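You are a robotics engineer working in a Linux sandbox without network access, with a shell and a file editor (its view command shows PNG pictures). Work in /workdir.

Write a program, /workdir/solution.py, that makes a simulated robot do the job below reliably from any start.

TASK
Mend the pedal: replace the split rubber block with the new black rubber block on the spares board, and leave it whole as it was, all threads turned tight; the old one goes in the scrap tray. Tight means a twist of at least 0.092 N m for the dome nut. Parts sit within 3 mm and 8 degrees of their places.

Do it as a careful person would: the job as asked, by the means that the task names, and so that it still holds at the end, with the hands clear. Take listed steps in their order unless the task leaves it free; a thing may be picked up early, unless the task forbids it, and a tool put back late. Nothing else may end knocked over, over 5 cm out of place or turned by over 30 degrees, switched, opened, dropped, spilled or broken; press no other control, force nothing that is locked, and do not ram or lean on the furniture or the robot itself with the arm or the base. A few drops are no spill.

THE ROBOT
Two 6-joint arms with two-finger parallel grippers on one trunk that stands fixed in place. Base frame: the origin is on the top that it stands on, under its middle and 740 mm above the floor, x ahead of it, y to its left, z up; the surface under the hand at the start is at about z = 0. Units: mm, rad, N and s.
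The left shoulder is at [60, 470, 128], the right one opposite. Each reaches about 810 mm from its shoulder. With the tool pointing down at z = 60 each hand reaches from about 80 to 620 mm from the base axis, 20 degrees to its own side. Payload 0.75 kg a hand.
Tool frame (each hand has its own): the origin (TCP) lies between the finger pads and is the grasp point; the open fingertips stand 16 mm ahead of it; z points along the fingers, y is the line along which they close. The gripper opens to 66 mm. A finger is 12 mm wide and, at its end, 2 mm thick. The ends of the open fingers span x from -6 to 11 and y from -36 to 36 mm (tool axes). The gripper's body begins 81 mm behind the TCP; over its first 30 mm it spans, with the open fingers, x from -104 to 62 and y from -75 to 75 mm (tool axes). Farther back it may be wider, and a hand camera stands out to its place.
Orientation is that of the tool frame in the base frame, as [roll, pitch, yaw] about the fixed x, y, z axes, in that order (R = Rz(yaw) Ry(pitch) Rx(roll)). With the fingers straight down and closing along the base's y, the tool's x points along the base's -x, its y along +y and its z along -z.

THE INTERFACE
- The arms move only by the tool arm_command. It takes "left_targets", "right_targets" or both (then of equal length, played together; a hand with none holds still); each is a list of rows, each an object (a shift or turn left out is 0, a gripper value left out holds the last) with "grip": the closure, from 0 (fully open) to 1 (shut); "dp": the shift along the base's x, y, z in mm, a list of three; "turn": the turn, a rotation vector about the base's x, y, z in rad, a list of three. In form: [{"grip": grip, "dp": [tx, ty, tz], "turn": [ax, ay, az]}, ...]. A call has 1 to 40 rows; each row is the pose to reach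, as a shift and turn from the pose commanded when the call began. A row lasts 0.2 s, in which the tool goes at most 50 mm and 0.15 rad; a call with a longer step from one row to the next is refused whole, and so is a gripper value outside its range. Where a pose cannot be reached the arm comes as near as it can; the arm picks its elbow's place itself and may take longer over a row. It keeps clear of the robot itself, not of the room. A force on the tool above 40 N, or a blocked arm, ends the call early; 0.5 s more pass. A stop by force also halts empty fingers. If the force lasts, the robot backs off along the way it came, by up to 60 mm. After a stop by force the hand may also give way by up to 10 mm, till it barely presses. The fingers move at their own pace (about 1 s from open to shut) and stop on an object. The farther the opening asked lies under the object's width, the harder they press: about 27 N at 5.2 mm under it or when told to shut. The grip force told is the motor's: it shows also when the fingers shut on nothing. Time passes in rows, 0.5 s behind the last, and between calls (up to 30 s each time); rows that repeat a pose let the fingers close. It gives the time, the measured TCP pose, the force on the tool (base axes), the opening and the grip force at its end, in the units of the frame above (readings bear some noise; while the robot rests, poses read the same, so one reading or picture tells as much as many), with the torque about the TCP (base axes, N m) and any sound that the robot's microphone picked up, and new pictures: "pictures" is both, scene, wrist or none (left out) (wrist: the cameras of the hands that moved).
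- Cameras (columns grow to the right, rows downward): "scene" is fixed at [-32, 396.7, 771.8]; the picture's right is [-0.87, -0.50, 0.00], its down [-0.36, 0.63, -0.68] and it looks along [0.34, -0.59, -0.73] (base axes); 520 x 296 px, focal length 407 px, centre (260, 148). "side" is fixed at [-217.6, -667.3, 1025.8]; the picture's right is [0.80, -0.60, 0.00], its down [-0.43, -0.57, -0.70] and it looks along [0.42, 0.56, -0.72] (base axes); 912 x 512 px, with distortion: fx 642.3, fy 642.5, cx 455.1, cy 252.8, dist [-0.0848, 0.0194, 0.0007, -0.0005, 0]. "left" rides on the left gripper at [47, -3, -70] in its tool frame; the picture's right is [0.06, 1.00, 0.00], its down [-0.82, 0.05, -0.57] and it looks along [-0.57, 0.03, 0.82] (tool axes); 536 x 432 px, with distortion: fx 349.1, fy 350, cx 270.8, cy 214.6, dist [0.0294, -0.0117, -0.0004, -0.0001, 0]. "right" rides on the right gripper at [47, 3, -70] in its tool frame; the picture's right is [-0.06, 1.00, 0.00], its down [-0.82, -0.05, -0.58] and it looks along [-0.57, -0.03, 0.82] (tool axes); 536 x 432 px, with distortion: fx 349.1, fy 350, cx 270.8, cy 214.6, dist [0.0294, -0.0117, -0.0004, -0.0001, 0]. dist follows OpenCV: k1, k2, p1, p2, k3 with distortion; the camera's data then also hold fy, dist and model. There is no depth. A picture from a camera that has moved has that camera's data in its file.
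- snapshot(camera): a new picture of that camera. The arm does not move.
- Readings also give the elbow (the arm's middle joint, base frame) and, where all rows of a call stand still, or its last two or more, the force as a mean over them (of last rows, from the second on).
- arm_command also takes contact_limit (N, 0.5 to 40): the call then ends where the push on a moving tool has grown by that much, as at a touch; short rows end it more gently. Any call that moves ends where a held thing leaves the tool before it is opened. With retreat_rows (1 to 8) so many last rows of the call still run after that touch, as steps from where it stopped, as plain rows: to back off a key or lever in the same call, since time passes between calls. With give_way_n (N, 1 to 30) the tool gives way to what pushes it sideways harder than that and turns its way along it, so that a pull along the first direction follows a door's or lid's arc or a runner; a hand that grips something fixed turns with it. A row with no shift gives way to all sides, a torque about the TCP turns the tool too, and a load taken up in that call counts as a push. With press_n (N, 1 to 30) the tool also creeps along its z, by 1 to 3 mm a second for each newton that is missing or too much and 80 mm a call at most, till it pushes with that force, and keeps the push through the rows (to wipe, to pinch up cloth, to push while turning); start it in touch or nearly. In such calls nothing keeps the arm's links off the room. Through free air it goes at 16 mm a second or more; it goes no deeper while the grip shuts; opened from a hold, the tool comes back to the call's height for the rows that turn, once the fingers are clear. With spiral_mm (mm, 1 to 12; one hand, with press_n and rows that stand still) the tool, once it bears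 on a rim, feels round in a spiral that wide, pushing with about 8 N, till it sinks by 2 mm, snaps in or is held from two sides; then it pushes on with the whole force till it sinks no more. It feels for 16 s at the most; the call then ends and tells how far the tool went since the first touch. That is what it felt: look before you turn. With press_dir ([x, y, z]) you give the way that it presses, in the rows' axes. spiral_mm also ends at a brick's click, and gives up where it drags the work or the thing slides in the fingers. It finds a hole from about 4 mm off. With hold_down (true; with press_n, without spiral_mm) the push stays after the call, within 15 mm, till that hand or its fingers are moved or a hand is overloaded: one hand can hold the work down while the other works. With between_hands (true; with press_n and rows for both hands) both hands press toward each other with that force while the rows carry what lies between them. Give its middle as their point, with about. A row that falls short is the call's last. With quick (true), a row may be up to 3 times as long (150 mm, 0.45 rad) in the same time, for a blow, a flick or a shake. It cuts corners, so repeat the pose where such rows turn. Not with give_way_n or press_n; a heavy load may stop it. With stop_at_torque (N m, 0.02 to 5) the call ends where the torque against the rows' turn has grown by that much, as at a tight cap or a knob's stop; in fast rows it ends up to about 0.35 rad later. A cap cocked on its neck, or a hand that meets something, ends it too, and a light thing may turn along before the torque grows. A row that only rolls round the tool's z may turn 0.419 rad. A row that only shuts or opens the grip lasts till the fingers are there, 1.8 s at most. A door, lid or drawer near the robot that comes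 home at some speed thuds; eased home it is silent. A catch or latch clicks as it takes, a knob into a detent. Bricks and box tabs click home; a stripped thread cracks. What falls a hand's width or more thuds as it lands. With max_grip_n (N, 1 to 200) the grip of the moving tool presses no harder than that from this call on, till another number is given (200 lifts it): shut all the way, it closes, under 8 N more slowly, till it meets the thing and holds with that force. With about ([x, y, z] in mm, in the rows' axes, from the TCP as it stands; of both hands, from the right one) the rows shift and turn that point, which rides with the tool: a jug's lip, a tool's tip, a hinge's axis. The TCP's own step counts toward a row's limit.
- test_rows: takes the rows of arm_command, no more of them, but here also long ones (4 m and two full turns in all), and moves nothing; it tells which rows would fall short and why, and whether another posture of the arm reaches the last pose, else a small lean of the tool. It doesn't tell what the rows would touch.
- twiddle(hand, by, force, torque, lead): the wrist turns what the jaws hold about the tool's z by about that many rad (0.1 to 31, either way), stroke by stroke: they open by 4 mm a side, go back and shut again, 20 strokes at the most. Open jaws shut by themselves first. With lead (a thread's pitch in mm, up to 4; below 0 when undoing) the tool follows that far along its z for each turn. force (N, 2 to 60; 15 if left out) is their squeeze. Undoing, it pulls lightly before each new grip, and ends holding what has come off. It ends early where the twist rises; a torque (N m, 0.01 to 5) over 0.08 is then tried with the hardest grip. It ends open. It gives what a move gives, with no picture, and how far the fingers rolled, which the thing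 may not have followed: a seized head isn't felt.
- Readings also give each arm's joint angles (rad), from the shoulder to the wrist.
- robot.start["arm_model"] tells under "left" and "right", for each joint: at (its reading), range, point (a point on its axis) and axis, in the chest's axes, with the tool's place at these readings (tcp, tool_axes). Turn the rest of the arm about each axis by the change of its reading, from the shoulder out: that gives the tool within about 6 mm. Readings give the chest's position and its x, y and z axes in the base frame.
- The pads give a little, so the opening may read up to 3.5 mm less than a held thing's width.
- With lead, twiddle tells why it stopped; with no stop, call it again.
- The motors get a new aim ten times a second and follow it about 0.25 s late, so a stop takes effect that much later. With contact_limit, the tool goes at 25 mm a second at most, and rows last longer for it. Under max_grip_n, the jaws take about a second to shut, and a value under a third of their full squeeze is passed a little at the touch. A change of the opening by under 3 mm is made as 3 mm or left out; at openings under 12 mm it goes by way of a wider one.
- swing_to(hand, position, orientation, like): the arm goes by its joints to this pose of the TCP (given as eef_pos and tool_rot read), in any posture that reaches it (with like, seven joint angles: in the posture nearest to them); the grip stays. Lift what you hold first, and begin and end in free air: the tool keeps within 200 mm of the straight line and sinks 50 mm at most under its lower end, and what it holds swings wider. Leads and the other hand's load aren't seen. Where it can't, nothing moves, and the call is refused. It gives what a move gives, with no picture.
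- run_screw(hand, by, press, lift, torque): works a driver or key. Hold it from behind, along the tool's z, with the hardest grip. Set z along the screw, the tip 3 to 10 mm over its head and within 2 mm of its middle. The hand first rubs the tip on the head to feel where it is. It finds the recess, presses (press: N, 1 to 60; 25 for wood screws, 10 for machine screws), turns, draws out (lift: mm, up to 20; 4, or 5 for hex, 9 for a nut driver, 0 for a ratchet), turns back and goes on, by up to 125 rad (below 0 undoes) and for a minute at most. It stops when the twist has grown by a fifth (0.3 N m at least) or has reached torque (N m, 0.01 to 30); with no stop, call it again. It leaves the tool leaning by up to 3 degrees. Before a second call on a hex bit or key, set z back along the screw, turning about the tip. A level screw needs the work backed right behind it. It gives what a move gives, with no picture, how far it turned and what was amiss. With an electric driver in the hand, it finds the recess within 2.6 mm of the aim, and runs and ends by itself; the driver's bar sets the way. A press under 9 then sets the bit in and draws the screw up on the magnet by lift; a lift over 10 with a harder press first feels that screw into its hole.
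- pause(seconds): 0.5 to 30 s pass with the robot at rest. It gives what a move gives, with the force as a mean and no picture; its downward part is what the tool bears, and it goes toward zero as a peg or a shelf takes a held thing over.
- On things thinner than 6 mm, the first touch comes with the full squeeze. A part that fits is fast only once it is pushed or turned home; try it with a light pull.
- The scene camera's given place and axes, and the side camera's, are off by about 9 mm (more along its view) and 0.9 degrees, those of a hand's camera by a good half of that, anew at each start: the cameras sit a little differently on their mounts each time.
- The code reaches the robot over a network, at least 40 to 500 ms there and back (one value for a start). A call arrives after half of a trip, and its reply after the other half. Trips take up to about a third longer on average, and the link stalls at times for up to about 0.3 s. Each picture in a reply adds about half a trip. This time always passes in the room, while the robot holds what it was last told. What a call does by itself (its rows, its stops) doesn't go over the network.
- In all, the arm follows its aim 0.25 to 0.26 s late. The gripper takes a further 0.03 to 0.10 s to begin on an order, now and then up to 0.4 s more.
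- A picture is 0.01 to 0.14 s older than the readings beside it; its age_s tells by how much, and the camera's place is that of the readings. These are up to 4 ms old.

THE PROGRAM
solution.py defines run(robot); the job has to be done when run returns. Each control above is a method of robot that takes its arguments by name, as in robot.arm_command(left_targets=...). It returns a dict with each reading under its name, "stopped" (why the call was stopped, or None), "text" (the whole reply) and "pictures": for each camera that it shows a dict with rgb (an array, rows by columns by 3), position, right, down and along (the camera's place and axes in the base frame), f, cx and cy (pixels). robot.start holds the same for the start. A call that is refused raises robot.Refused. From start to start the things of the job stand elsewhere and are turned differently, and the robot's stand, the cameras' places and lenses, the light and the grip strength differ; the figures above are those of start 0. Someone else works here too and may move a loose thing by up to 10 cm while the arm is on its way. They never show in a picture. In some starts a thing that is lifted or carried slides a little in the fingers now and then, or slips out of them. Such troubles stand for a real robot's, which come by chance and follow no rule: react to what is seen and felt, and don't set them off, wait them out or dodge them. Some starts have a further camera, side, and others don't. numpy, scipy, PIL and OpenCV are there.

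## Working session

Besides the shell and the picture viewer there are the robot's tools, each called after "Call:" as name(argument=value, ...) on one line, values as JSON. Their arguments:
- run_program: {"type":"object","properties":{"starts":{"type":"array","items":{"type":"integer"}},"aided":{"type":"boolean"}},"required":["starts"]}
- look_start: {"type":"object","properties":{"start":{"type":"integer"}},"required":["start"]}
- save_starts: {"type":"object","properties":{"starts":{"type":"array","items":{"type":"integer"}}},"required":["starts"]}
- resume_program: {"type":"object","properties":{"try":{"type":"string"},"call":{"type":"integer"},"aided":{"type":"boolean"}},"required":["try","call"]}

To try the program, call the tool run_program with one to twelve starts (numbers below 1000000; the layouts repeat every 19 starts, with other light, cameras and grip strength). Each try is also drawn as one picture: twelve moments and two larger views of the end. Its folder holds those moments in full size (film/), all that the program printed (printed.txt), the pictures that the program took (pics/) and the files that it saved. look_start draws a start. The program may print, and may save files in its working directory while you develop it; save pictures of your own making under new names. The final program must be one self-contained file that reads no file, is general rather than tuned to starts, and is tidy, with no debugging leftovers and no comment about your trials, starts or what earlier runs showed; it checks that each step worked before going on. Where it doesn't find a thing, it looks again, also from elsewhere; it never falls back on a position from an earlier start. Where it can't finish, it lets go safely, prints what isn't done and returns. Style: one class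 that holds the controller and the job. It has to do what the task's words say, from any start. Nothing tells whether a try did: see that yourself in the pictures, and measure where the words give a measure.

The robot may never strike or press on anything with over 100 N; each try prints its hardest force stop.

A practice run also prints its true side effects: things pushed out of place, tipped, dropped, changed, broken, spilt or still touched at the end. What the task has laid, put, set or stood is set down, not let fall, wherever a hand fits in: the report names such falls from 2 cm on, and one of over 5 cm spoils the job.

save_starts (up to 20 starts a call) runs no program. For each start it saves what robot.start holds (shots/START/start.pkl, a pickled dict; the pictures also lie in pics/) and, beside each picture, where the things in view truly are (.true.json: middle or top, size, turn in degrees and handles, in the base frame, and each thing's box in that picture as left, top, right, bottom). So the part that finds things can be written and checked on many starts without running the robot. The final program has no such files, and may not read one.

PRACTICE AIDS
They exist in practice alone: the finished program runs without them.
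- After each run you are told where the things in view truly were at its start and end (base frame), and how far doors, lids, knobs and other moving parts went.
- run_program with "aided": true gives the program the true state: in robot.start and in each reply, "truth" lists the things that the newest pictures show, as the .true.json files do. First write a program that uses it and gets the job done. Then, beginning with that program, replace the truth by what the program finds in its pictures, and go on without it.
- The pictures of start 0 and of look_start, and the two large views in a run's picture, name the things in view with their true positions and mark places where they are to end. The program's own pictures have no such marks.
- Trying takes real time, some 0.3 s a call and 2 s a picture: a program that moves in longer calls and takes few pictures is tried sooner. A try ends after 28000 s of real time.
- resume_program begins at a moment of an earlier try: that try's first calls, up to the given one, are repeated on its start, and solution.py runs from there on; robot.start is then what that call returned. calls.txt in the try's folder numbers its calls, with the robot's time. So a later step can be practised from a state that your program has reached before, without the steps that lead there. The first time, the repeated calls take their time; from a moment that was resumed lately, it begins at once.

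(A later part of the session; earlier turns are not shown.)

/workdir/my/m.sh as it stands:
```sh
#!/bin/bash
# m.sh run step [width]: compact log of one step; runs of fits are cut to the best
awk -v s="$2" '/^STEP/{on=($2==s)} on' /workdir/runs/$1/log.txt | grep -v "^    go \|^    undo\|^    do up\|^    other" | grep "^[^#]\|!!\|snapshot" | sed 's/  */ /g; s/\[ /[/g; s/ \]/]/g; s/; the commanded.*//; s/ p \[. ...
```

Call:
run_program(starts=[200,203,206,210,211,212], aided=true)

```text
start 200: the program ran to its end; ended at 1368 s after 670 calls; force stops 0; side effects: none; picture: runs/040_start200/film.png
truly, at the start (base frame, mm): pedal holder middle [165.0, 61.0, 67.0], turned -79.0 degrees; black rubber block middle [159.0, 95.0, 88.0], turned -79.0 degrees; black rubber block middle [108.0, 241.0, 12.0], turned 179.0 degrees; pedal end plate middle [165.0, 61.0, 126.0], turned -79.0 degrees; dome nut middle [159.0, 95.0, 132.0], turned -79.0 degrees; dome nut middle [172.0, 28.0, 132.0], turned -79.0 degrees; split rubber block middle [172.0, 28.0, 88.0], turned -79.0 degrees; scrap tray top [229.0, -129.0, 4.0], turned -77.0 degrees; spares board middle [232.0, 257.0, 16.0], turned -100.0 degrees; folded blue shorts middle [311.0, -410.0, 24.0], turned -89.0 degrees; pedal leaflet middle [487.0, 69.0, 133.0], turned -83.0 degrees; folded blue shorts middle [317.0, -404.0, 8.0], turned -91.0 degrees; folded orange t-shirt middle [310.0, 507.0, 31.0], turned -89.0 degrees; folded orange t-shirt middle [318.0, 512.0, 10.0], turned -91.0 degrees; orange t-shirt middle [584.0, -305.0, 35.0], its own corners (two of the hem, then the upper outer ends) [[503.0, -300.0, 2.0], [579.0, -282.0, 1.0], [600.0, -403.0, 1.0], [523.0, -232.0, 3.0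]], the middle of its top edge [676.0, -357.0, 2.0], 17% lying open; scrap tray middle [229.0, -129.0, 15.0], turned -77.0 degrees
truly, at the end (base frame, mm): pedal holder middle [165.0, 61.0, 67.0], turned -79.0 degrees; black rubber block middle [159.0, 95.0, 88.0], turned -79.0 degrees; black rubber block middle [172.0, 28.0, 88.0], turned 10.0 degrees; pedal end plate middle [166.0, 61.0, 126.0], turned -79.0 degrees; dome nut middle [159.0, 95.0, 132.0], turned -109.0 degrees; dome nut middle [172.0, 28.0, 132.0], turned 171.0 degrees; split rubber block middle [227.0, -130.0, 37.0], turned -124.0 degrees; scrap tray top [229.0, -129.0, 4.0], turned -77.0 degrees; folded blue shorts middle [311.0, -410.0, 24.0], turned -89.0 degrees; folded blue shorts middle [317.0, -404.0, 8.0], turned -91.0 degrees; folded orange t-shirt middle [310.0, 507.0, 31.0], turned -89.0 degrees; folded orange t-shirt middle [318.0, 512.0, 10.0], turned -91.0 degrees; spares board middle [232.0, 257.0, 16.0], turned -100.0 degrees; blue shorts middle [572.0, 466.0, 34.0], its own corners (two of the hem, then the upper outer ends) [[523.0, 475.0, 1.0], [530.0, 356.0, 1.0], [638.0, 344.0, 4.0], [664.0, 493.0, 3.0]], the middle of its top edge [592.0, 388.0, 1.0], 18% lying open; scrap tray middle [229.0, -129.0, 15.0], turned -77.0 degrees; orange t-shirt middle [584.0, -305.0, 35.0], its own corners (two of the hem, then the upper outer ends) [[503.0, -300.0, 2.0], [579.0, -282.0, 1.0], [600.0, -403.0, 1.0], [523.0, -232.0, 3.0]], the middle of its top edge [676.0, -357.0, 2.0], 17% lying open
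Trouble: practice drop.
Trouble: practice drop.
Trouble: practice drop.
Trouble: practice drop.
Trouble: practice drop.
The second dome nut is tight at about 0.19 N m.
The first dome nut is tight at about 0.21 N m.
The pedal is mended.

start 203: the program ran to its end; ended at 1160 s after 670 calls; force stops 0; side effects: none; picture: runs/040_start203/film.png
truly, at the start (base frame, mm): pedal holder middle [315.0, 21.0, 67.0], turned -84.0 degrees; black rubber block middle [312.0, 55.0, 88.0], turned -84.0 degrees; black rubber block middle [218.0, 219.0, 45.0], turned 158.0 degrees; pedal end plate middle [315.0, 21.0, 126.0], turned -84.0 degrees; dome nut middle [312.0, 55.0, 132.0], turned -84.0 degrees; dome nut middle [318.0, -12.0, 132.0], turned -84.0 degrees; split rubber block middle [318.0, -12.0, 88.0], turned -84.0 degrees; scrap tray top [266.0, -179.0, 4.0], turned -108.0 degrees; spares board middle [267.0, 214.0, 16.0], turned -88.0 degrees; scrap tray middle [266.0, -179.0, 15.0], turned -108.0 degrees; pedal leaflet middle [544.0, 11.0, 133.0], turned -104.0 degrees; folded orange t-shirt middle [360.0, 457.0, 31.0], turned -89.0 degrees; folded orange t-shirt middle [368.0, 462.0, 10.0], turned -91.0 degrees
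truly, at the end (base frame, mm): pedal holder middle [315.0, 21.0, 67.0], turned -84.0 degrees; black rubber block middle [311.0, 55.0, 88.0], turned -84.0 degrees; black rubber block middle [318.0, -13.0, 88.0], turned 5.0 degrees; pedal end plate middle [315.0, 21.0, 126.0], turned -84.0 degrees; dome nut middle [312.0, 55.0, 132.0], turned 81.0 degrees; dome nut middle [318.0, -13.0, 132.0], turned 86.0 degrees; split rubber block middle [265.0, -180.0, 37.0], turned -153.0 degrees; scrap tray top [266.0, -178.0, 4.0], turned -108.0 degrees; folded orange t-shirt middle [354.0, 450.0, 31.0], turned -88.0 degrees; folded blue shorts middle [361.0, -460.0, 24.0], turned -89.0 degrees; folded orange t-shirt middle [363.0, 457.0, 10.0], turned -91.0 degrees; folded blue shorts middle [367.0, -454.0, 8.0], turned -91.0 degrees; spares board middle [267.0, 214.0, 16.0], turned -88.0 degrees; scrap tray middle [266.0, -178.0, 15.0], turned -108.0 degrees; blue shorts middle [622.0, 416.0, 34.0], its own corners (two of the hem, then the upper outer ends) [[573.0, 425.0, 1.0], [580.0, 306.0, 1.0], [688.0, 294.0, 4.0], [714.0, 443.0, 3.0]], the middle of its top edge [642.0, 338.0, 1.0], 18% lying open; orange t-shirt middle [634.0, -355.0, 35.0], its own corners (two of the hem, then the upper outer ends) [[553.0, -350.0, 2.0], [629.0, -332.0, 1.0], [650.0, -453.0, 1.0], [573.0, -282.0, 3.0]], the middle of its top edge [726.0, -407.0, 2.0], 17% lying open
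Trouble: practice drop.
Trouble: practice drop.
Trouble: practice drop.
Trouble: practice drop.
The second dome nut is tight at about 0.23 N m.
Trouble: practice drop.
The first dome nut is tight at about 0.19 N m.
The pedal is mended.

start 206: the program ran to its end; ended at 1180 s after 563 calls; force stops 0; side effects: none; picture: runs/040_start206/film.png
truly, at the start (base frame, mm): pedal holder middle [139.0, 115.0, 67.0], turned -120.0 degrees; black rubber block middle [157.0, 144.0, 88.0], turned -120.0 degrees; black rubber block middle [322.0, 344.0, 33.0], turned -40.0 degrees; pedal end plate middle [139.0, 115.0, 126.0], turned -120.0 degrees; dome nut middle [157.0, 144.0, 132.0], turned -120.0 degrees; dome nut middle [122.0, 85.0, 132.0], turned -120.0 degrees; split rubber block middle [122.0, 85.0, 88.0], turned -120.0 degrees; scrap tray top [196.0, -78.0, 4.0], turned -78.0 degrees; spares board middle [220.0, 308.0, 16.0], turned -90.0 degrees; folded blue shorts middle [311.0, -360.0, 24.0], turned -89.0 degrees; folded orange t-shirt middle [310.0, 557.0, 31.0], turned -89.0 degrees; folded blue shorts middle [317.0, -354.0, 8.0], turned -91.0 degrees; folded orange t-shirt middle [318.0, 562.0, 10.0], turned -91.0 degrees; pedal leaflet middle [479.0, 105.0, 133.0], turned -84.0 degrees; blue shorts middle [572.0, 516.0, 34.0], its own corners (two of the hem, then the upper outer ends) [[523.0, 525.0, 1.0], [530.0, 406.0, 1.0], [638.0, 394.0, 4.0], [664.0, 543.0, 3.0]], the middle of its top edge [592.0, 438.0, 1.0], 18% lying open
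truly, at the end (base frame, mm): pedal holder middle [143.0, 114.0, 67.0], turned -123.0 degrees; black rubber block middle [162.0, 142.0, 88.0], turned -123.0 degrees; black rubber block middle [124.0, 85.0, 88.0], turned 147.0 degrees; pedal end plate middle [143.0, 113.0, 127.0], turned -122.0 degrees; dome nut middle [52.0, 339.0, 6.0], turned -53.0 degrees; dome nut middle [73.0, 257.0, 8.0], turned 49.0 degrees; split rubber block middle [194.0, -77.0, 37.0], turned 101.0 degrees; scrap tray top [197.0, -80.0, 4.0], turned -79.0 degrees; folded blue shorts middle [311.0, -360.0, 24.0], turned -89.0 degrees; folded blue shorts middle [317.0, -354.0, 8.0], turned -91.0 degrees; folded orange t-shirt middle [310.0, 557.0, 31.0], turned -89.0 degrees; spares board middle [220.0, 308.0, 16.0], turned -90.0 degrees; folded orange t-shirt middle [318.0, 562.0, 10.0], turned -91.0 degrees; blue shorts middle [572.0, 516.0, 34.0], its own corners (two of the hem, then the upper outer ends) [[523.0, 525.0, 1.0], [530.0, 406.0, 1.0], [638.0, 394.0, 4.0], [664.0, 543.0, 3.0]], the middle of its top edge [592.0, 438.0, 1.0], 18% lying open; pedal leaflet middle [480.0, 105.0, 133.0], turned -84.0 degrees; orange t-shirt middle [584.0, -255.0, 35.0], its own corners (two of the hem, then the upper outer ends) [[503.0, -250.0, 2.0], [579.0, -232.0, 1.0], [600.0, -353.0, 1.0], [523.0, -182.0, 3.0]], the middle of its top edge [676.0, -307.0, 2.0], 17% lying open
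Trouble: practice drop.
Trouble: practice drop.
Trouble: the left arm was stopped: stopped in row 8 (left hand): the held thing left the tool; the commanded pose is now the measured one.
Trouble: practice drop.
Trouble: practice drop.
Trouble: practice drop.
Trouble: the left arm fell short.
Trouble: the left arm fell short.
Trouble: the left arm fell short.
Trouble: the left arm fell short.
Trouble: the left arm fell short.
Trouble: the left arm fell short.
Trouble: the left arm fell short.
Trouble: the left arm fell short.
Trouble: the left arm fell short.
Not done: fasten the second nut; fasten the first nut.

start 210: the program ran to its end; ended at 805 s after 383 calls; force stops 0; side effects: none; picture: runs/040_start210/film.png
truly, at the start (base frame, mm): pedal holder middle [182.0, 14.0, 67.0], turned -64.0 degrees; black rubber block middle [167.0, 45.0, 88.0], turned -64.0 degrees; black rubber block middle [385.0, 148.0, 33.0], turned -15.0 degrees; pedal end plate middle [182.0, 14.0, 126.0], turned -64.0 degrees; dome nut middle [167.0, 45.0, 132.0], turned -64.0 degrees; dome nut middle [197.0, -16.0, 132.0], turned -64.0 degrees; split rubber block middle [197.0, -16.0, 88.0], turned -64.0 degrees; scrap tray top [273.0, -174.0, 4.0], turned -100.0 degrees; scrap tray middle [273.0, -174.0, 15.0], turned -100.0 degrees; spares board middle [277.0, 221.0, 16.0], turned -85.0 degrees; pedal leaflet middle [534.0, 38.0, 133.0], turned -93.0 degrees; folded orange t-shirt middle [359.0, 457.0, 31.0], turned -89.0 degrees; folded blue shorts middle [361.0, -460.0, 24.0], turned -89.0 degrees; folded blue shorts middle [367.0, -454.0, 8.0], turned -91.0 degrees
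truly, at the end (base frame, mm): pedal holder middle [182.0, 14.0, 67.0], turned -64.0 degrees; black rubber block middle [167.0, 45.0, 88.0], turned -64.0 degrees; black rubber block middle [293.0, 41.0, 23.0], turned -34.0 degrees; pedal end plate middle [294.0, 35.0, 6.0], turned -1.0 degrees; dome nut middle [93.0, 177.0, 8.0], turned -91.0 degrees; dome nut middle [422.0, -101.0, 7.0], turned 13.0 degrees; split rubber block middle [272.0, -172.0, 37.0], turned -145.0 degrees; scrap tray top [273.0, -174.0, 4.0], turned -100.0 degrees; folded blue shorts middle [361.0, -460.0, 24.0], turned -89.0 degrees; folded orange t-shirt middle [359.0, 457.0, 31.0], turned -89.0 degrees; folded blue shorts middle [367.0, -454.0, 8.0], turned -91.0 degrees; folded orange t-shirt middle [368.0, 462.0, 10.0], turned -91.0 degrees; spares board middle [277.0, 221.0, 16.0], turned -85.0 degrees; scrap tray middle [273.0, -174.0, 15.0], turned -100.0 degrees; blue shorts middle [622.0, 417.0, 34.0], its own corners (two of the hem, then the upper outer ends) [[573.0, 425.0, 1.0], [580.0, 306.0, 1.0], [687.0, 295.0, 4.0], [713.0, 443.0, 3.0]], the middle of its top edge [642.0, 338.0, 1.0], 18% lying open; orange t-shirt middle [634.0, -355.0, 35.0], its own corners (two of the hem, then the upper outer ends) [[553.0, -350.0, 2.0], [629.0, -332.0, 1.0], [650.0, -453.0, 1.0], [573.0, -282.0, 3.0]], the middle of its top edge [726.0, -407.0, 2.0], 17% lying open
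Trouble: practice drop.
Trouble: practice drop.
Trouble: practice drop.
Trouble: the new block is not where it was.
Trouble: the new block is not where it was.
Trouble: the new block is not where it was.
Trouble: the new block is not where it was.
Trouble: the new block is not where it was.
Trouble: the new block is not where it was.
Not done: fit the new block; fit the end plate; fasten the second nut; fasten the first nut.

start 211: the program ran to its end; ended at 1307 s after 710 calls; force stops 0; side effects: none; picture: runs/040_start211/film.png
truly, at the start (base frame, mm): pedal holder middle [347.0, -36.0, 67.0], turned -113.0 degrees; black rubber block middle [360.0, -5.0, 88.0], turned -113.0 degrees; black rubber block middle [226.0, 148.0, 45.0], turned 156.0 degrees; pedal end plate middle [347.0, -36.0, 126.0], turned -113.0 degrees; dome nut middle [360.0, -5.0, 132.0], turned -113.0 degrees; dome nut middle [334.0, -67.0, 132.0], turned -113.0 degrees; split rubber block middle [334.0, -67.0, 88.0], turned -113.0 degrees; scrap tray top [257.0, -227.0, 4.0], turned -101.0 degrees; spares board middle [260.0, 159.0, 16.0], turned -95.0 degrees; scrap tray middle [257.0, -227.0, 15.0], turned -101.0 degrees; pedal leaflet middle [550.0, -23.0, 133.0], turned -90.0 degrees; folded blue shorts middle [361.0, -510.0, 24.0], turned -89.0 degrees; folded orange t-shirt middle [360.0, 407.0, 31.0], turned -89.0 degrees; folded blue shorts middle [367.0, -504.0, 8.0], turned -91.0 degrees; folded orange t-shirt middle [368.0, 412.0, 10.0], turned -91.0 degrees
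truly, at the end (base frame, mm): pedal holder middle [347.0, -36.0, 67.0], turned -113.0 degrees; black rubber block middle [360.0, -5.0, 88.0], turned -113.0 degrees; black rubber block middle [333.0, -67.0, 88.0], turned 157.0 degrees; pedal end plate middle [348.0, -35.0, 126.0], turned -113.0 degrees; dome nut middle [360.0, -5.0, 132.0], turned 133.0 degrees; dome nut middle [333.0, -67.0, 132.0], turned -174.0 degrees; split rubber block middle [258.0, -228.0, 37.0], turned -146.0 degrees; scrap tray top [257.0, -227.0, 4.0], turned -101.0 degrees; folded orange t-shirt middle [360.0, 407.0, 31.0], turned -89.0 degrees; folded orange t-shirt middle [368.0, 412.0, 10.0], turned -91.0 degrees; folded blue shorts middle [361.0, -510.0, 24.0], turned -89.0 degrees; folded blue shorts middle [367.0, -504.0, 8.0], turned -91.0 degrees; scrap tray middle [257.0, -227.0, 15.0], turned -101.0 degrees; spares board middle [260.0, 159.0, 16.0], turned -95.0 degrees; orange t-shirt middle [634.0, -405.0, 35.0], its own corners (two of the hem, then the upper outer ends) [[553.0, -400.0, 2.0], [629.0, -382.0, 1.0], [650.0, -503.0, 1.0], [573.0, -332.0, 3.0]], the middle of its top edge [726.0, -457.0, 2.0], 17% lying open; blue shorts middle [622.0, 366.0, 34.0], its own corners (two of the hem, then the upper outer ends) [[573.0, 375.0, 1.0], [580.0, 256.0, 1.0], [688.0, 244.0, 4.0], [714.0, 393.0, 3.0]], the middle of its top edge [642.0, 288.0, 1.0], 18% lying open
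Trouble: practice drop.
Trouble: practice drop.
Trouble: practice drop.
Trouble: practice drop.
The second dome nut is tight at about 0.25 N m.
The first dome nut is tight at about 0.25 N m.
The pedal is mended.

start 212: the program ran to its end; ended at 1080 s after 579 calls; force stops 0; side effects: none; picture: runs/040_start212/film.png
truly, at the start (base frame, mm): pedal holder middle [337.0, 12.0, 67.0], turned -89.0 degrees; black rubber block middle [336.0, 46.0, 88.0], turned -89.0 degrees; black rubber block middle [207.0, 70.0, 33.0], turned -92.0 degrees; pedal end plate middle [337.0, 12.0, 126.0], turned -89.0 degrees; dome nut middle [336.0, 46.0, 132.0], turned -89.0 degrees; dome nut middle [337.0, -22.0, 132.0], turned -89.0 degrees; split rubber block middle [337.0, -22.0, 88.0], turned -89.0 degrees; scrap tray top [250.0, -177.0, 4.0], turned -121.0 degrees; scrap tray middle [250.0, -177.0, 15.0], turned -121.0 degrees; spares board middle [248.0, 198.0, 16.0], turned -83.0 degrees; pedal leaflet middle [541.0, 5.0, 133.0], turned -91.0 degrees; folded blue shorts middle [361.0, -460.0, 24.0], turned -89.0 degrees; folded blue shorts middle [367.0, -454.0, 8.0], turned -91.0 degrees; folded orange t-shirt middle [359.0, 457.0, 31.0], turned -89.0 degrees; orange t-shirt middle [634.0, -355.0, 35.0], its own corners (two of the hem, then the upper outer ends) [[553.0, -350.0, 2.0], [629.0, -332.0, 1.0], [650.0, -453.0, 1.0], [573.0, -282.0, 3.0]], the middle of its top edge [726.0, -407.0, 2.0], 17% lying open
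truly, at the end (base frame, mm): pedal holder middle [337.0, 12.0, 67.0], turned -89.0 degrees; black rubber block middle [337.0, 46.0, 88.0], turned -84.0 degrees; black rubber block middle [337.0, -23.0, 88.0], turned -89.0 degrees; pedal end plate middle [337.0, 12.0, 126.0], turned -88.0 degrees; dome nut middle [336.0, 46.0, 132.0], turned 161.0 degrees; dome nut middle [337.0, -22.0, 132.0], turned 23.0 degrees; split rubber block middle [247.0, -178.0, 37.0], turned -166.0 degrees; scrap tray top [250.0, -177.0, 4.0], turned -121.0 degrees; folded orange t-shirt middle [359.0, 457.0, 31.0], turned -89.0 degrees; folded blue shorts middle [361.0, -460.0, 24.0], turned -89.0 degrees; folded orange t-shirt middle [368.0, 462.0, 10.0], turned -91.0 degrees; folded blue shorts middle [367.0, -454.0, 8.0], turned -91.0 degrees; spares board middle [248.0, 198.0, 16.0], turned -83.0 degrees; scrap tray middle [250.0, -177.0, 15.0], turned -121.0 degrees; blue shorts middle [622.0, 417.0, 34.0], its own corners (two of the hem, then the upper outer ends) [[573.0, 425.0, 1.0], [580.0, 306.0, 1.0], [687.0, 295.0, 4.0], [713.0, 443.0, 3.0]], the middle of its top edge [642.0, 338.0, 1.0], 18% lying open; orange t-shirt middle [634.0, -355.0, 35.0], its own corners (two of the hem, then the upper outer ends) [[553.0, -350.0, 2.0], [629.0, -332.0, 1.0], [650.0, -453.0, 1.0], [573.0, -282.0, 3.0]], the middle of its top edge [726.0, -407.0, 2.0], 17% lying open
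Trouble: practice drop.
Trouble: practice drop.
Trouble: practice drop.
The second dome nut is tight at about 0.20 N m.
Trouble: practice drop.
The first dome nut is tight at about 0.23 N m.
The pedal is mended.
```

```bash
cd /workdir/my; for s in 200 203 206 210 211 212; do echo == $s; grep "DROP\|OFF\|drag\|relay\|pass \|REFUSED\|felt" ../runs/040_start$s/log.txt | sed 's/  */ /g; s/\[ /[/g; s/ \]/]/g; s/ dome nut//' | cut -c1-130 | awk '!/^ OFF/ || !seen[$2 $5 $6]++' | head -16; done; ./m.sh 040_start206 9 150 | head -30; grep "out of reach" ../runs/040_start206/log.txt | head -3 | cut -c1-420
```

```text
== 200
 DROP second [223.8 44.15 177.17] row 23 of 50 pedal frame [30.64 55.47 177.54]
 OFF second table [321.0, 77.0, 8.0] yaw -90.0 tilt 0 err [97.2 33.4 -177.3]
 DROP end plate [299.39 0.69 176.67] row 11 of 20 pedal frame [87.78 120.81 176.8]
 OFF end plate table [305.0, -4.0, 6.0] yaw -34.0 tilt 0 err [5.5 -4.3 -179.6]
 relay
 DROP new block [105.75 241.59 116.9] row 6 of 42 pedal frame [-186.17 -22.51 118.01]
 OFF new block table [124.0, 181.0, 12.0] yaw 32.0 tilt 90 err [18.6 -60. -105.]
 relay
 DROP end plate [304.48 1.11 57.09] row 1 of 19 pedal frame [88.56 125.81 57.88]
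 OFF end plate table [305.0, -2.0, 6.0] yaw -33.0 tilt 0 err [-0.1 -2. -59.3]
 relay
 DROP second [81.53 178.88 149.23] row 6 of 25 pedal frame [-128.84 -57.85 149.4]
 OFF second table [84.0, 178.0, 8.0] yaw -89.0 tilt 0 err [1.9 -1.2 -151.3]
 felt [1.19 -0.15 4.35 -0.43 -0.1 0.03]
== 203
 DROP second [371.44 132.4 172.05] row 25 of 54 pedal frame [-102.79 66.65 172.7]
 OFF second table [371.0, 130.0, 8.0] yaw -1.0 tilt 0 err [0.4 -2. -172.3]
 DROP end plate [419.21 219.63 170.34] row 13 of 24 pedal frame [-184.59 123.26 170.55]
 OFF end plate table [419.0, 217.0, 6.0] yaw -90.0 tilt 0 err [0.5 -3.4 -170.1]
 DROP new block [215.91 220.36 194.03] row 7 of 47 pedal frame [-208.19 -76.52 194.65]
 OFF new block table [240.0, 273.0, 24.0] yaw 158.0 tilt 90 err [23.6 52.9 -170.7]
 relay
 DROP end plate [418.95 220.17 59.57] row 1 of 22 pedal frame [-185.39 125.28 60.38]
 OFF end plate table [420.0, 218.0, 6.0] yaw -90.0 tilt 0 err [0.3 -1.9 -60.1]
 felt [10.02 3.49 1.19 -3.08 -1.15 -0.45]
 DROP first [161.79 38.04 153.09] row 6 of 26 pedal frame [-30.53 -151.29 153.73]
 OFF first table [312.0, 55.0, 132.0] yaw 81.0 tilt 0 err [151.1 16.2 -31.9]
 felt [0.24 0.68 5.21 0.34 0.09 0.18]
== 206
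 OFF holder pedal [139.0, 115.0, 67.0] yaw -120.0 tilt 0 err [-9.2 0.9 0.]
 OFF end plate pedal [139.0, 115.0, 126.0] yaw -120.0 tilt 0 err [-9.2 0.9 -0.2]
 OFF new block table [322.0, 344.0, 33.0] yaw -40.0 tilt 0 err [-13.4 4.4 0.2]
 DROP first [258.27 80.36 170.] row 17 of 26 pedal frame [-28.08 111.62 169.8]
 OFF holder pedal [139.0, 114.0, 67.0] yaw -120.0 tilt 0 err [-9.3 -0.5 -0.3]
 OFF end plate pedal [139.0, 114.0, 126.0] yaw -120.0 tilt 0 err [-9.2 -0.1 -0.5]
 OFF first table [157.0, 144.0, 132.0] yaw -120.0 tilt 0 err [-102. 63.3 -46.]
 OFF second pedal [157.0, 144.0, 132.0] yaw -120.0 tilt 0 err [-9.5 1.2 0.3]
 OFF split block pedal [122.0, 85.0, 88.0] yaw -120.0 tilt 0 err [-9.1 0.2 0.]
 OFF sound block pedal [157.0, 144.0, 88.0] yaw -120.0 tilt 0 err [-9.5 1.2 0.]
 DROP second [165.45 143.77 170.7] row 1 of 51 pedal frame [-34.7 -0.33 170.2]
 OFF second pedal [157.0, 144.0, 138.0] yaw 125.0 tilt 0 err [-9.6 0.9 0.1]
 OFF end plate pedal [143.0, 114.0, 127.0] yaw -123.0 tilt 0 err [-9.2 0.7 0.8]
 OFF second pedal [162.0, 142.0, 138.0] yaw 124.0 tilt 0 err [-9.2 0.5 0.1]
 OFF sound block pedal [162.0, 142.0, 88.0] yaw -123.0 tilt 0 err [-9.2 0.5 0.]
 OFF second table [67.0, 279.0, 8.0] yaw 126.0 tilt 0 err [-13.3 -0.8 0.2]
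== 210
 OFF scrap tray table [273.0, -174.0, 15.0] yaw -100.0 tilt 0 err [-9.1 -6.5 0.]
 DROP first [205.04 -14.36 172.14] row 18 of 58 pedal frame [35.12 -0.45 173.24]
 OFF first pedal [167.0, 45.0, 132.0] yaw -64.0 tilt 0 err [-37.9 58.1 -4.8]
 OFF first table [422.0, -101.0, 7.0] yaw 13.0 tilt 90 err [-9.1 -4.3 -0.7]
 OFF split block pedal [197.0, -16.0, 88.0] yaw -64.0 tilt 0 err [-8.5 -3.1 -1.2]
 DROP end plate [302.54 45.13 177.33] row 11 of 24 pedal frame [25.3 113.78 177.08]
 OFF end plate table [294.0, 35.0, 6.0] yaw 0.0 tilt 0 err [-9.4 -10.1 -176.6]
 OFF split block table [272.0, -172.0, 37.0] yaw -145.0 tilt 0 err [-9.9 -3.5 -1.7]
 DROP new block [268.02 -5.2 180.77] row 14 of 20 pedal frame [55.73 60.48 181.16]
 OFF new block table [167.0, 45.0, 88.0] yaw -64.0 tilt 0 err [-101.3 50.8 -94.1]
 OFF new block table [293.0, 41.0, 23.0] yaw -34.0 tilt 90 err [-8.3 -11.4 10.6]
 OFF holder pedal [182.0, 14.0, 67.0] yaw -64.0 tilt 0 err [-8. -4.2 0.]
== 211
 DROP first [273.16 -41.48 171.62] row 13 of 42 pedal frame [32.54 -60.02 171.93]
 OFF first table [360.0, -4.0, 132.0] yaw -113.0 tilt 0 err [86.6 38.2 -47.5]
 DROP end plate [164.07 -80.92 185.49] row 11 of 25 pedal frame [112.79 -143.61 186.28]
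 OFF end plate table [171.0, -83.0, 6.0] yaw -96.0 tilt 0 err [7.6 -0.7 -184.8]
 DROP new block [328.04 -11.99 221.7] row 54 of 74 pedal frame [-16.16 -22.45 222.01]
 OFF new block table [360.0, -5.0, 88.0] yaw -113.0 tilt 0 err [32. 7.5 -133.9]
 relay
 felt [-0.3 2.28 -7.01 0.4 -0.9 0.43]
 DROP second [259.44 -21.98 176.07] row 16 of 28 pedal frame [19.67 -81.38 176.18]
 OFF second table [265.0, -26.0, 8.0] yaw 55.0 tilt 0 err [4.3 -3.4 -176.6]
 felt [0.86 0.3 4.93 2. 0.04 -1.33]
== 212
 DROP first [225.81 -16.42 167.35] row 39 of 58 pedal frame [24.33 -112.8 166.93]
 OFF first table [336.0, 46.0, 132.0] yaw -89.0 tilt 0 err [110.8 63.4 -42.5]
 DROP second [381.35 178. 172.86] row 8 of 18 pedal frame [-170.99 41.57 172.57]
 OFF second table [376.0, 184.0, 8.0] yaw 119.0 tilt 0 err [-5.3 5.7 -171.4]
 DROP end plate [141.46 73.71 184.42] row 13 of 26 pedal frame [-65.18 -198.26 184.41]
 OFF end plate table [134.0, 78.0, 6.0] yaw -95.0 tilt 0 err [-7.1 3.9 -183.6]
 felt [0.33 -0.72 -6.81 -0.33 -0.44 -0.3]
 felt [0.98 0.3 2.25 -0.73 -0.2 -0.36]
 DROP first [239.28 -19.67 174.48] row 9 of 18 pedal frame [27.03 -99.37 174.64]
STEP 9 fasten ['second'] after call 423 t 821.2
#425:'left'} match 0.94 0.88 [80.18 279.62 0.] 1.0
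 match 0.89 0.86 [80.28 282.66 15.5] -1.0
 match 0.78 0.95 [80.33 273.94 6.] 0.0
 fit second 0.61 47 0.93 [0.5 -0.21 0.11 -0.01 0. 1.35] 1.0 /4
#427:'left'} fit second 0.59 78 0.96 [-0.22 0.09 0.38 -0.02 0. 1.28] 1.0 /24
 grasp second left [0. -0. 0.] [0. 0. 19.2]
#430:'left'} fit second 0.62 70 0.91 [-0.87 0.27 0.26 -0.03 0. 0.13] 1.0
#432:'left'} fit second 0.59 83 0.88 [0.51 0.1 0.21 -0.03 0.01 0.85] 1.0
#434:'left'} fit second 0.44 105 0.7 [-0.04 -0.29 0.45 -0. 0.02 0.5] 1.0
 DROP second [79.71 280.77 135.85] row 5 of 29 pedal frame [-99.14 -152.81 136.53]
#438 arm l r1 t 846.5 Tz -0.01 w 20.0 g 0.1 q6 -0.077 !! heard: thud
 TROUBLE practice drop
#447:'left'} OFF second table [52.0, 339.0, 6.0] yaw -53.0 tilt 90 err [-28. 58.6 -138.4]
#449:'left'} OFF end plate pedal [143.0, 113.0, 127.0] yaw -122.0 tilt 0 err [-9.4 -0.3 0.8]
 fit second 0.2 75 0.0 [-0.85 -1.1 -0.05 0. -0.01 -3.4] 1.0
#452:'left'}#454:'left'}#456:'left'}#458:'left'}#462:'right'}#464:'right'}#466:'right'}#468:'right'}#470:'right'} match 0.95 0.61 [390.6 -11.91 15.5] 
 match 0.94 0.57 [391.79 -9.71 0.] 1.0
 match 0.9 0.54 [388.93 -14.65 6.] 0.0
 fit second 0.43 42 0.79 [0.48 -0.14 -0.04 0.01 -0.01 0.49] 1.0 /3
#472:'right'} fit second 0.54 73 0.9 [0.97 -0.39 -0.03 0.02 -0.03 -1.38] 1.0 /24
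 grasp second left [0. -0.6 0.] [-8.58 0. 18.55]
#477:'left'} OFF second table [385.0, -6.0, 8.0] yaw 100.0 tilt 0 err [-8.2 4.2 0.3]
 fit second 0.68 66 0.85 [-0.02 0.47 -0.21 0.03 -0.02 -1.1] 1.0
#480:'left'} fit second 0.59 78 0.85 [0.4 0.01 0.63 -0.01 -0.03 -0.68] 1.0
#485:'left'} fit second 0.58 94 0.84 [-0.73 -0.44 0.48 0.02 -0.05 -1.32] 1.0
 relay
#490 arm l r1 t 953.3 Tz 0.08 w 11.0 g 33.4 q6 1.881 !! left hand out of reach, approached as far as the arm can: row 1 (row 1: the arm would meet the
 TROUBLE the left arm fell short
#498:'right'} OFF first table [52.0, 339.0, 6.0] yaw -53.0 tilt 90 err [-207.4 258.1 -1.7]
#490 arm l r1  t 953.3 p [89.4, 291.3, 44.6] F [0.2, 0.5, 1.7] Tz 0.08 w 11.0 g 33.4 q6 1.881 !! left hand out of reach, approached as far as the arm can: row 1 (row 1: the arm would meet the robot's body; short by 6.0 mm and 0.035 rad)
#500 arm l r24  t 987.6 p [90.0, 296.6, 57.6] F [0.0, -0.6, 2.4] Tz 0.1 w 11.0 g 33.2 q6 1.749 !! left hand out of reach, approached as far as the arm can: row 24 (row 24: the arm would meet the robot's body; short by 17.0 mm and 0.0 rad)
#510 arm l r24  t 1021.7 p [91.2, 297.1, 57.8] F [0.5, 0.7, 1.9] Tz 0.07 w 11.0 g 32.7 q6 1.747 !! left hand out of reach, approached as far as the arm can: row 24 (row 24: the arm would meet the robot's body; short by 18.0 mm and 0.017 rad)
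```

```bash
cd /workdir/my; ./m.sh 040_start210 7 150 | head -24; echo; ./m.sh 040_start206 8 150 | head -40
```

```text
STEP 7 put_on ['new block'] after call 269 t 567.9
#272:'left'} match 0.96 1.0 [392.63 152.89 33.] 1.0
 match 0.81 0.88 [413.4 141.54 12.] 0.0
 fit new block 0.81 68 0.96 [0.51 0.19 -0.3 0.08 -0.05 0.26] 1.0 /3
 grasp new block left [0. -0. 0.] [0. 0. 24.2]
#276:'left'} fit new block 0.87 85 0.98 [-1.55 -0.58 0.72 -0.12 -0.03 0.38] 1.0
#279:'left'} fit new block 0.88 106 0.98 [-0.09 0.63 0.83 0.09 -0.07 0.25] 1.0
#284:'left'} fit new block 0.86 133 0.98 [0.02 -0.9 -0.43 -0.04 0.01 -0.16] 1.0
 DROP new block [268.02 -5.2 180.77] row 14 of 20 pedal frame [55.73 60.48 181.16]
#288 arm l r1 t 599.4 Tz 0.01 w 32.6 g 0.1 q6 -0.147 !! heard: thud
 TROUBLE practice drop
#297:'left'} OFF new block table [167.0, 45.0, 88.0] yaw -64.0 tilt 0 err [-101.3 50.8 -94.1]
#300:'right'} match 0.83 0.45 [301.94 54.58 12.] 0.0
 match 0.73 0.47 [298.86 32.27 33.] 1.0
 match 0.63 1.06 [391.76 373.25 12.] 0.0
 fit new block 0.67 41 0.97 [-0.59 -2.21 0.42 0.02 -0.05 0.15] -0.0 /3
 grasp new block left [0. -1.05 0.] [-3.64 -0. 24.12]
#305:'left'} OFF new block table [293.0, 41.0, 23.0] yaw -34.0 tilt 90 err [-8.3 -11.4 10.6]
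 fit new block 0.27 78 0.99 [-1.91 -9.27 0.78 -0.01 -0.04 -1.75] 0.0
 TROUBLE the new block is not where it was
#313:'left'}#315:'left'} OFF holder pedal [182.0, 14.0, 67.0] yaw -64.0 tilt 0 err [-8. -4.2 0.]
 match 0.73 0.34 [293.68 37.66 33.] 1.0
 match 0.73 0.53 [303.88 63.03 33.] 1.0
 match 0.59 0.48 [304.11 50.2 12.] 0.0

STEP 8 put_on ['end plate'] after call 389 t 771.7
#391:'left'} match 0.78 0.91 [260.77 67.15 10.7] -1.0
 match 0.78 0.91 [261.09 65.45 0.] 1.0
 fit end plate 0.61 155 0.87 [-0.33 0.17 0.84 -0.04 -0.03 -0.04] 1.0 /3
#393:'left'} fit end plate 0.61 209 0.95 [0.09 0.32 0.74 0.04 0.06 -0.03] 1.0 /2
 grasp end plate left [0. -0. 0.] [0. 0. 19.2]
#396:'left'} fit end plate 0.6 178 0.89 [-0.04 -0.15 -0.54 0. -0.06 -0.11] 1.0
#398:'left'} fit end plate 0.6 203 0.89 [-0.34 -0.65 -0.66 0.05 0.02 -0.07] 1.0
#403:'left'} fit end plate 0.53 252 0.88 [-0.5 -0.07 -0.2 0.04 0.06 0.45] 1.0
#408:'left'} truth end plate arm [144.0, 114.0, 163.0] yaw -123.0 tilt 0 err [-7.8 1.3 0.9]
 load 0.59 237 [0.75 0.06 -1.02 -0.19 0.21 0.24]
 pedal 0.8 67 [-0.16 -0.61 1.01 0.25 -0.12 -0.08]
 hover [0.76 1.46 18.39 -0.24 -0.27 -0.25]
#413:'left'} truth end plate arm [143.0, 112.0, 145.0] yaw -123.0 tilt 0 err [-8.5 1.2 0.2]
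 load 0.61 237 [-0.22 0.02 0.11 -0.12 0.2 -0.03]
 pedal 0.81 70 [-0.25 0.26 -0.38 -0.03 0.02 0.04]
 hover [0.18 -1.47 0.37 -0.07 -0.3 0.02]
#418:'left'} truth end plate arm [142.0, 114.0, 144.0] yaw -123.0 tilt 1 err [-8.9 1.7 0.8]
 load 0.62 237 [0.1 -0.01 0.01 -0.14 -0.11 0.01]
 pedal 0.81 69 [0.21 -0.18 -0.14 0.01 -0.01 -0.05]
 hover [-0.44 0.35 -1.09 0.07 -0.11 0.07]
 lower [0.27 -0.63 0.97 -0.06 0.11 -0.48] [-0.5, 0.0, 0.8]
 lower [0.37 -0.24 0.82 -0.29 -0.18 0.4] [0.0, -1.5, 10.0]
#423:'left'} pedal 0.42 293 [-0.2 1.25 -0.42 0.01 -0.31 0.03]
 fit end plate 0.61 213 1.0 [0.48 -1.11 -0.38 -0.29 -0.01 -0.07] 1.0
```

```bash
cd /workdir/my; for k in 3 4; do ./m.sh 040_start206 $k 130 | sed 's/OFF.*//' | grep -v "^ *$" | tail -n +7 | head -22; done;  ./m.sh 040_start206 5 130 | sed 's/OFF.*//' | grep -v "^ *$" | head -30; grep -n "355\.\|t-shirt" ../runs/040_start203/log.txt | head -3
```

```text
#133 arm l r1 t 294.1 Tz 0.0 w 20.0 g 0.1 q6 1.051 !! heard: thud
 TROUBLE practice drop
#142:'left'} 
#144:'left'} 
 match 0.82 0.88 [259. 80.92 0.] 1.0
 match 0.8 0.87 [259.01 84.02 15.5] -1.0
 match 0.75 0.95 [259.13 74.9 6.] 0.0
 match 0.34 0.65 [493.88 -272.54 6.] 0.0
 fit first 0.54 53 0.86 [0.35 -0.87 0.13 -0. -0.01 -2.91] 1.0 /4
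#146:'left'} fit first 0.64 60 0.74 [0.04 0.82 0.03 -0.01 -0.01 -2.7] 1.0
#202:'left'} 
#204:'left'} 
 pedal 0.59 483 [-0.29 -0.44 -0.97 -0.02 0.1 -0.17]
 fit second 0.39 51 0.54 [-0.44 -0.06 0.64 0.02 -0.11 -1.58] 1.0
#207:'left'} pedal 0.61 416 [-0.56 -0.06 0.91 0.29 -0.54 0.07]
#209:'left'} pedal 0.6 396 [-0.17 -0.01 0.38 -0.06 -0.23 0.06]
#215 arm l r13 t 456.5 Tz 0.01 w 0.0 g 23.9 q6 0.593 !! stopped in row 8 (left hand): the held thing left the tool
 TROUBLE the left arm was stopped: stopped in row 8 (left hand): the held thing left the tool
#223:'left'}#226:'left'} 
 pedal 0.62 416 [-0.57 -0.36 0.48 0.25 -0.5 -0.08]
#228:'left'} pedal 0.59 417 [-0.07 -0.33 -0.32 -0.04 -0.06 0.1]
 pull [-0.35 0.34 27.32 -0. 0. 0.01] [0.3, -0.1, -3.2] 12.6
#237:'left'} truth second arm [67.0, 279.0, 28.0] yaw 125.0 tilt 0 err [-12.7 -0.3 -0.9]
 load 0.36 96 [-0.15 -0.05 -0.29 0. 0.56 0.02]
 hover [-0.59 -0.64 16.47 -0.18 -0.73 0.01]
#239:'left'} truth second arm [67.0, 280.0, 11.0] yaw 125.0 tilt 1 err [-12.9 -0.5 -1.4]
 load 0.34 97 [0.4 -0. -0.5 -0.02 0.98 0.06]
 hover [0.14 0.43 0.16 0.26 -0.97 -0.19]
 lower [0.31 -0.28 3.11 -0.31 0.01 -0.36] [-0.2, 7.2, 22.8]
#243:'left'} 
 fit second 0.62 88 0.72 [-0.65 -0.68 0.32 -0.02 0.04 -3.75] 1.0
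STEP 5 take_off ['end plate'] after call 243 t 509.6
 grasp end plate left [0. -0. 0.] [0. 0. 19.2]
#246:'left'} pedal 0.61 358 [0.04 0.67 -0.25 0.1 0.34 -0.14]
#248:'left'} pedal 0.59 413 [0.37 -0.42 0.3 -0.05 0.01 0.09]
#253:'left'} pedal 0.59 469 [-0.42 0.22 -0.51 0.05 0.02 0.05]
 DROP end plate [168.73 103.61 170.45] row 3 of 21 pedal frame [-2.04 19.48 170.73]
 TROUBLE practice drop
#266:'left'} 
#268:'left'} fit end plate 0.18 294 0.54 [-1.42 -2.64 0.83 -0.06 -0.03 4.88] 1.0
#271:'left'}#273:'left'}#275:'left'}#277:'left'}#281:'right'}#283:'right'}#285:'right'}#287:'right'}#290:'left'} match 0.85 0.48 [
 match 0.85 0.51 [386.13 -228.31 0.] 1.0
 match 0.82 0.92 [256.42 63.73 0.] 1.0
 match 0.8 0.92 [255.97 63.93 10.7] -1.0
 fit end plate 0.6 156 0.9 [0.03 0.36 0.05 0. 0. -2.27] 1.0 /3
#292:'left'} fit end plate 0.6 253 0.89 [0.54 -0.54 0.65 0.03 0.14 -0.22] 1.0
```

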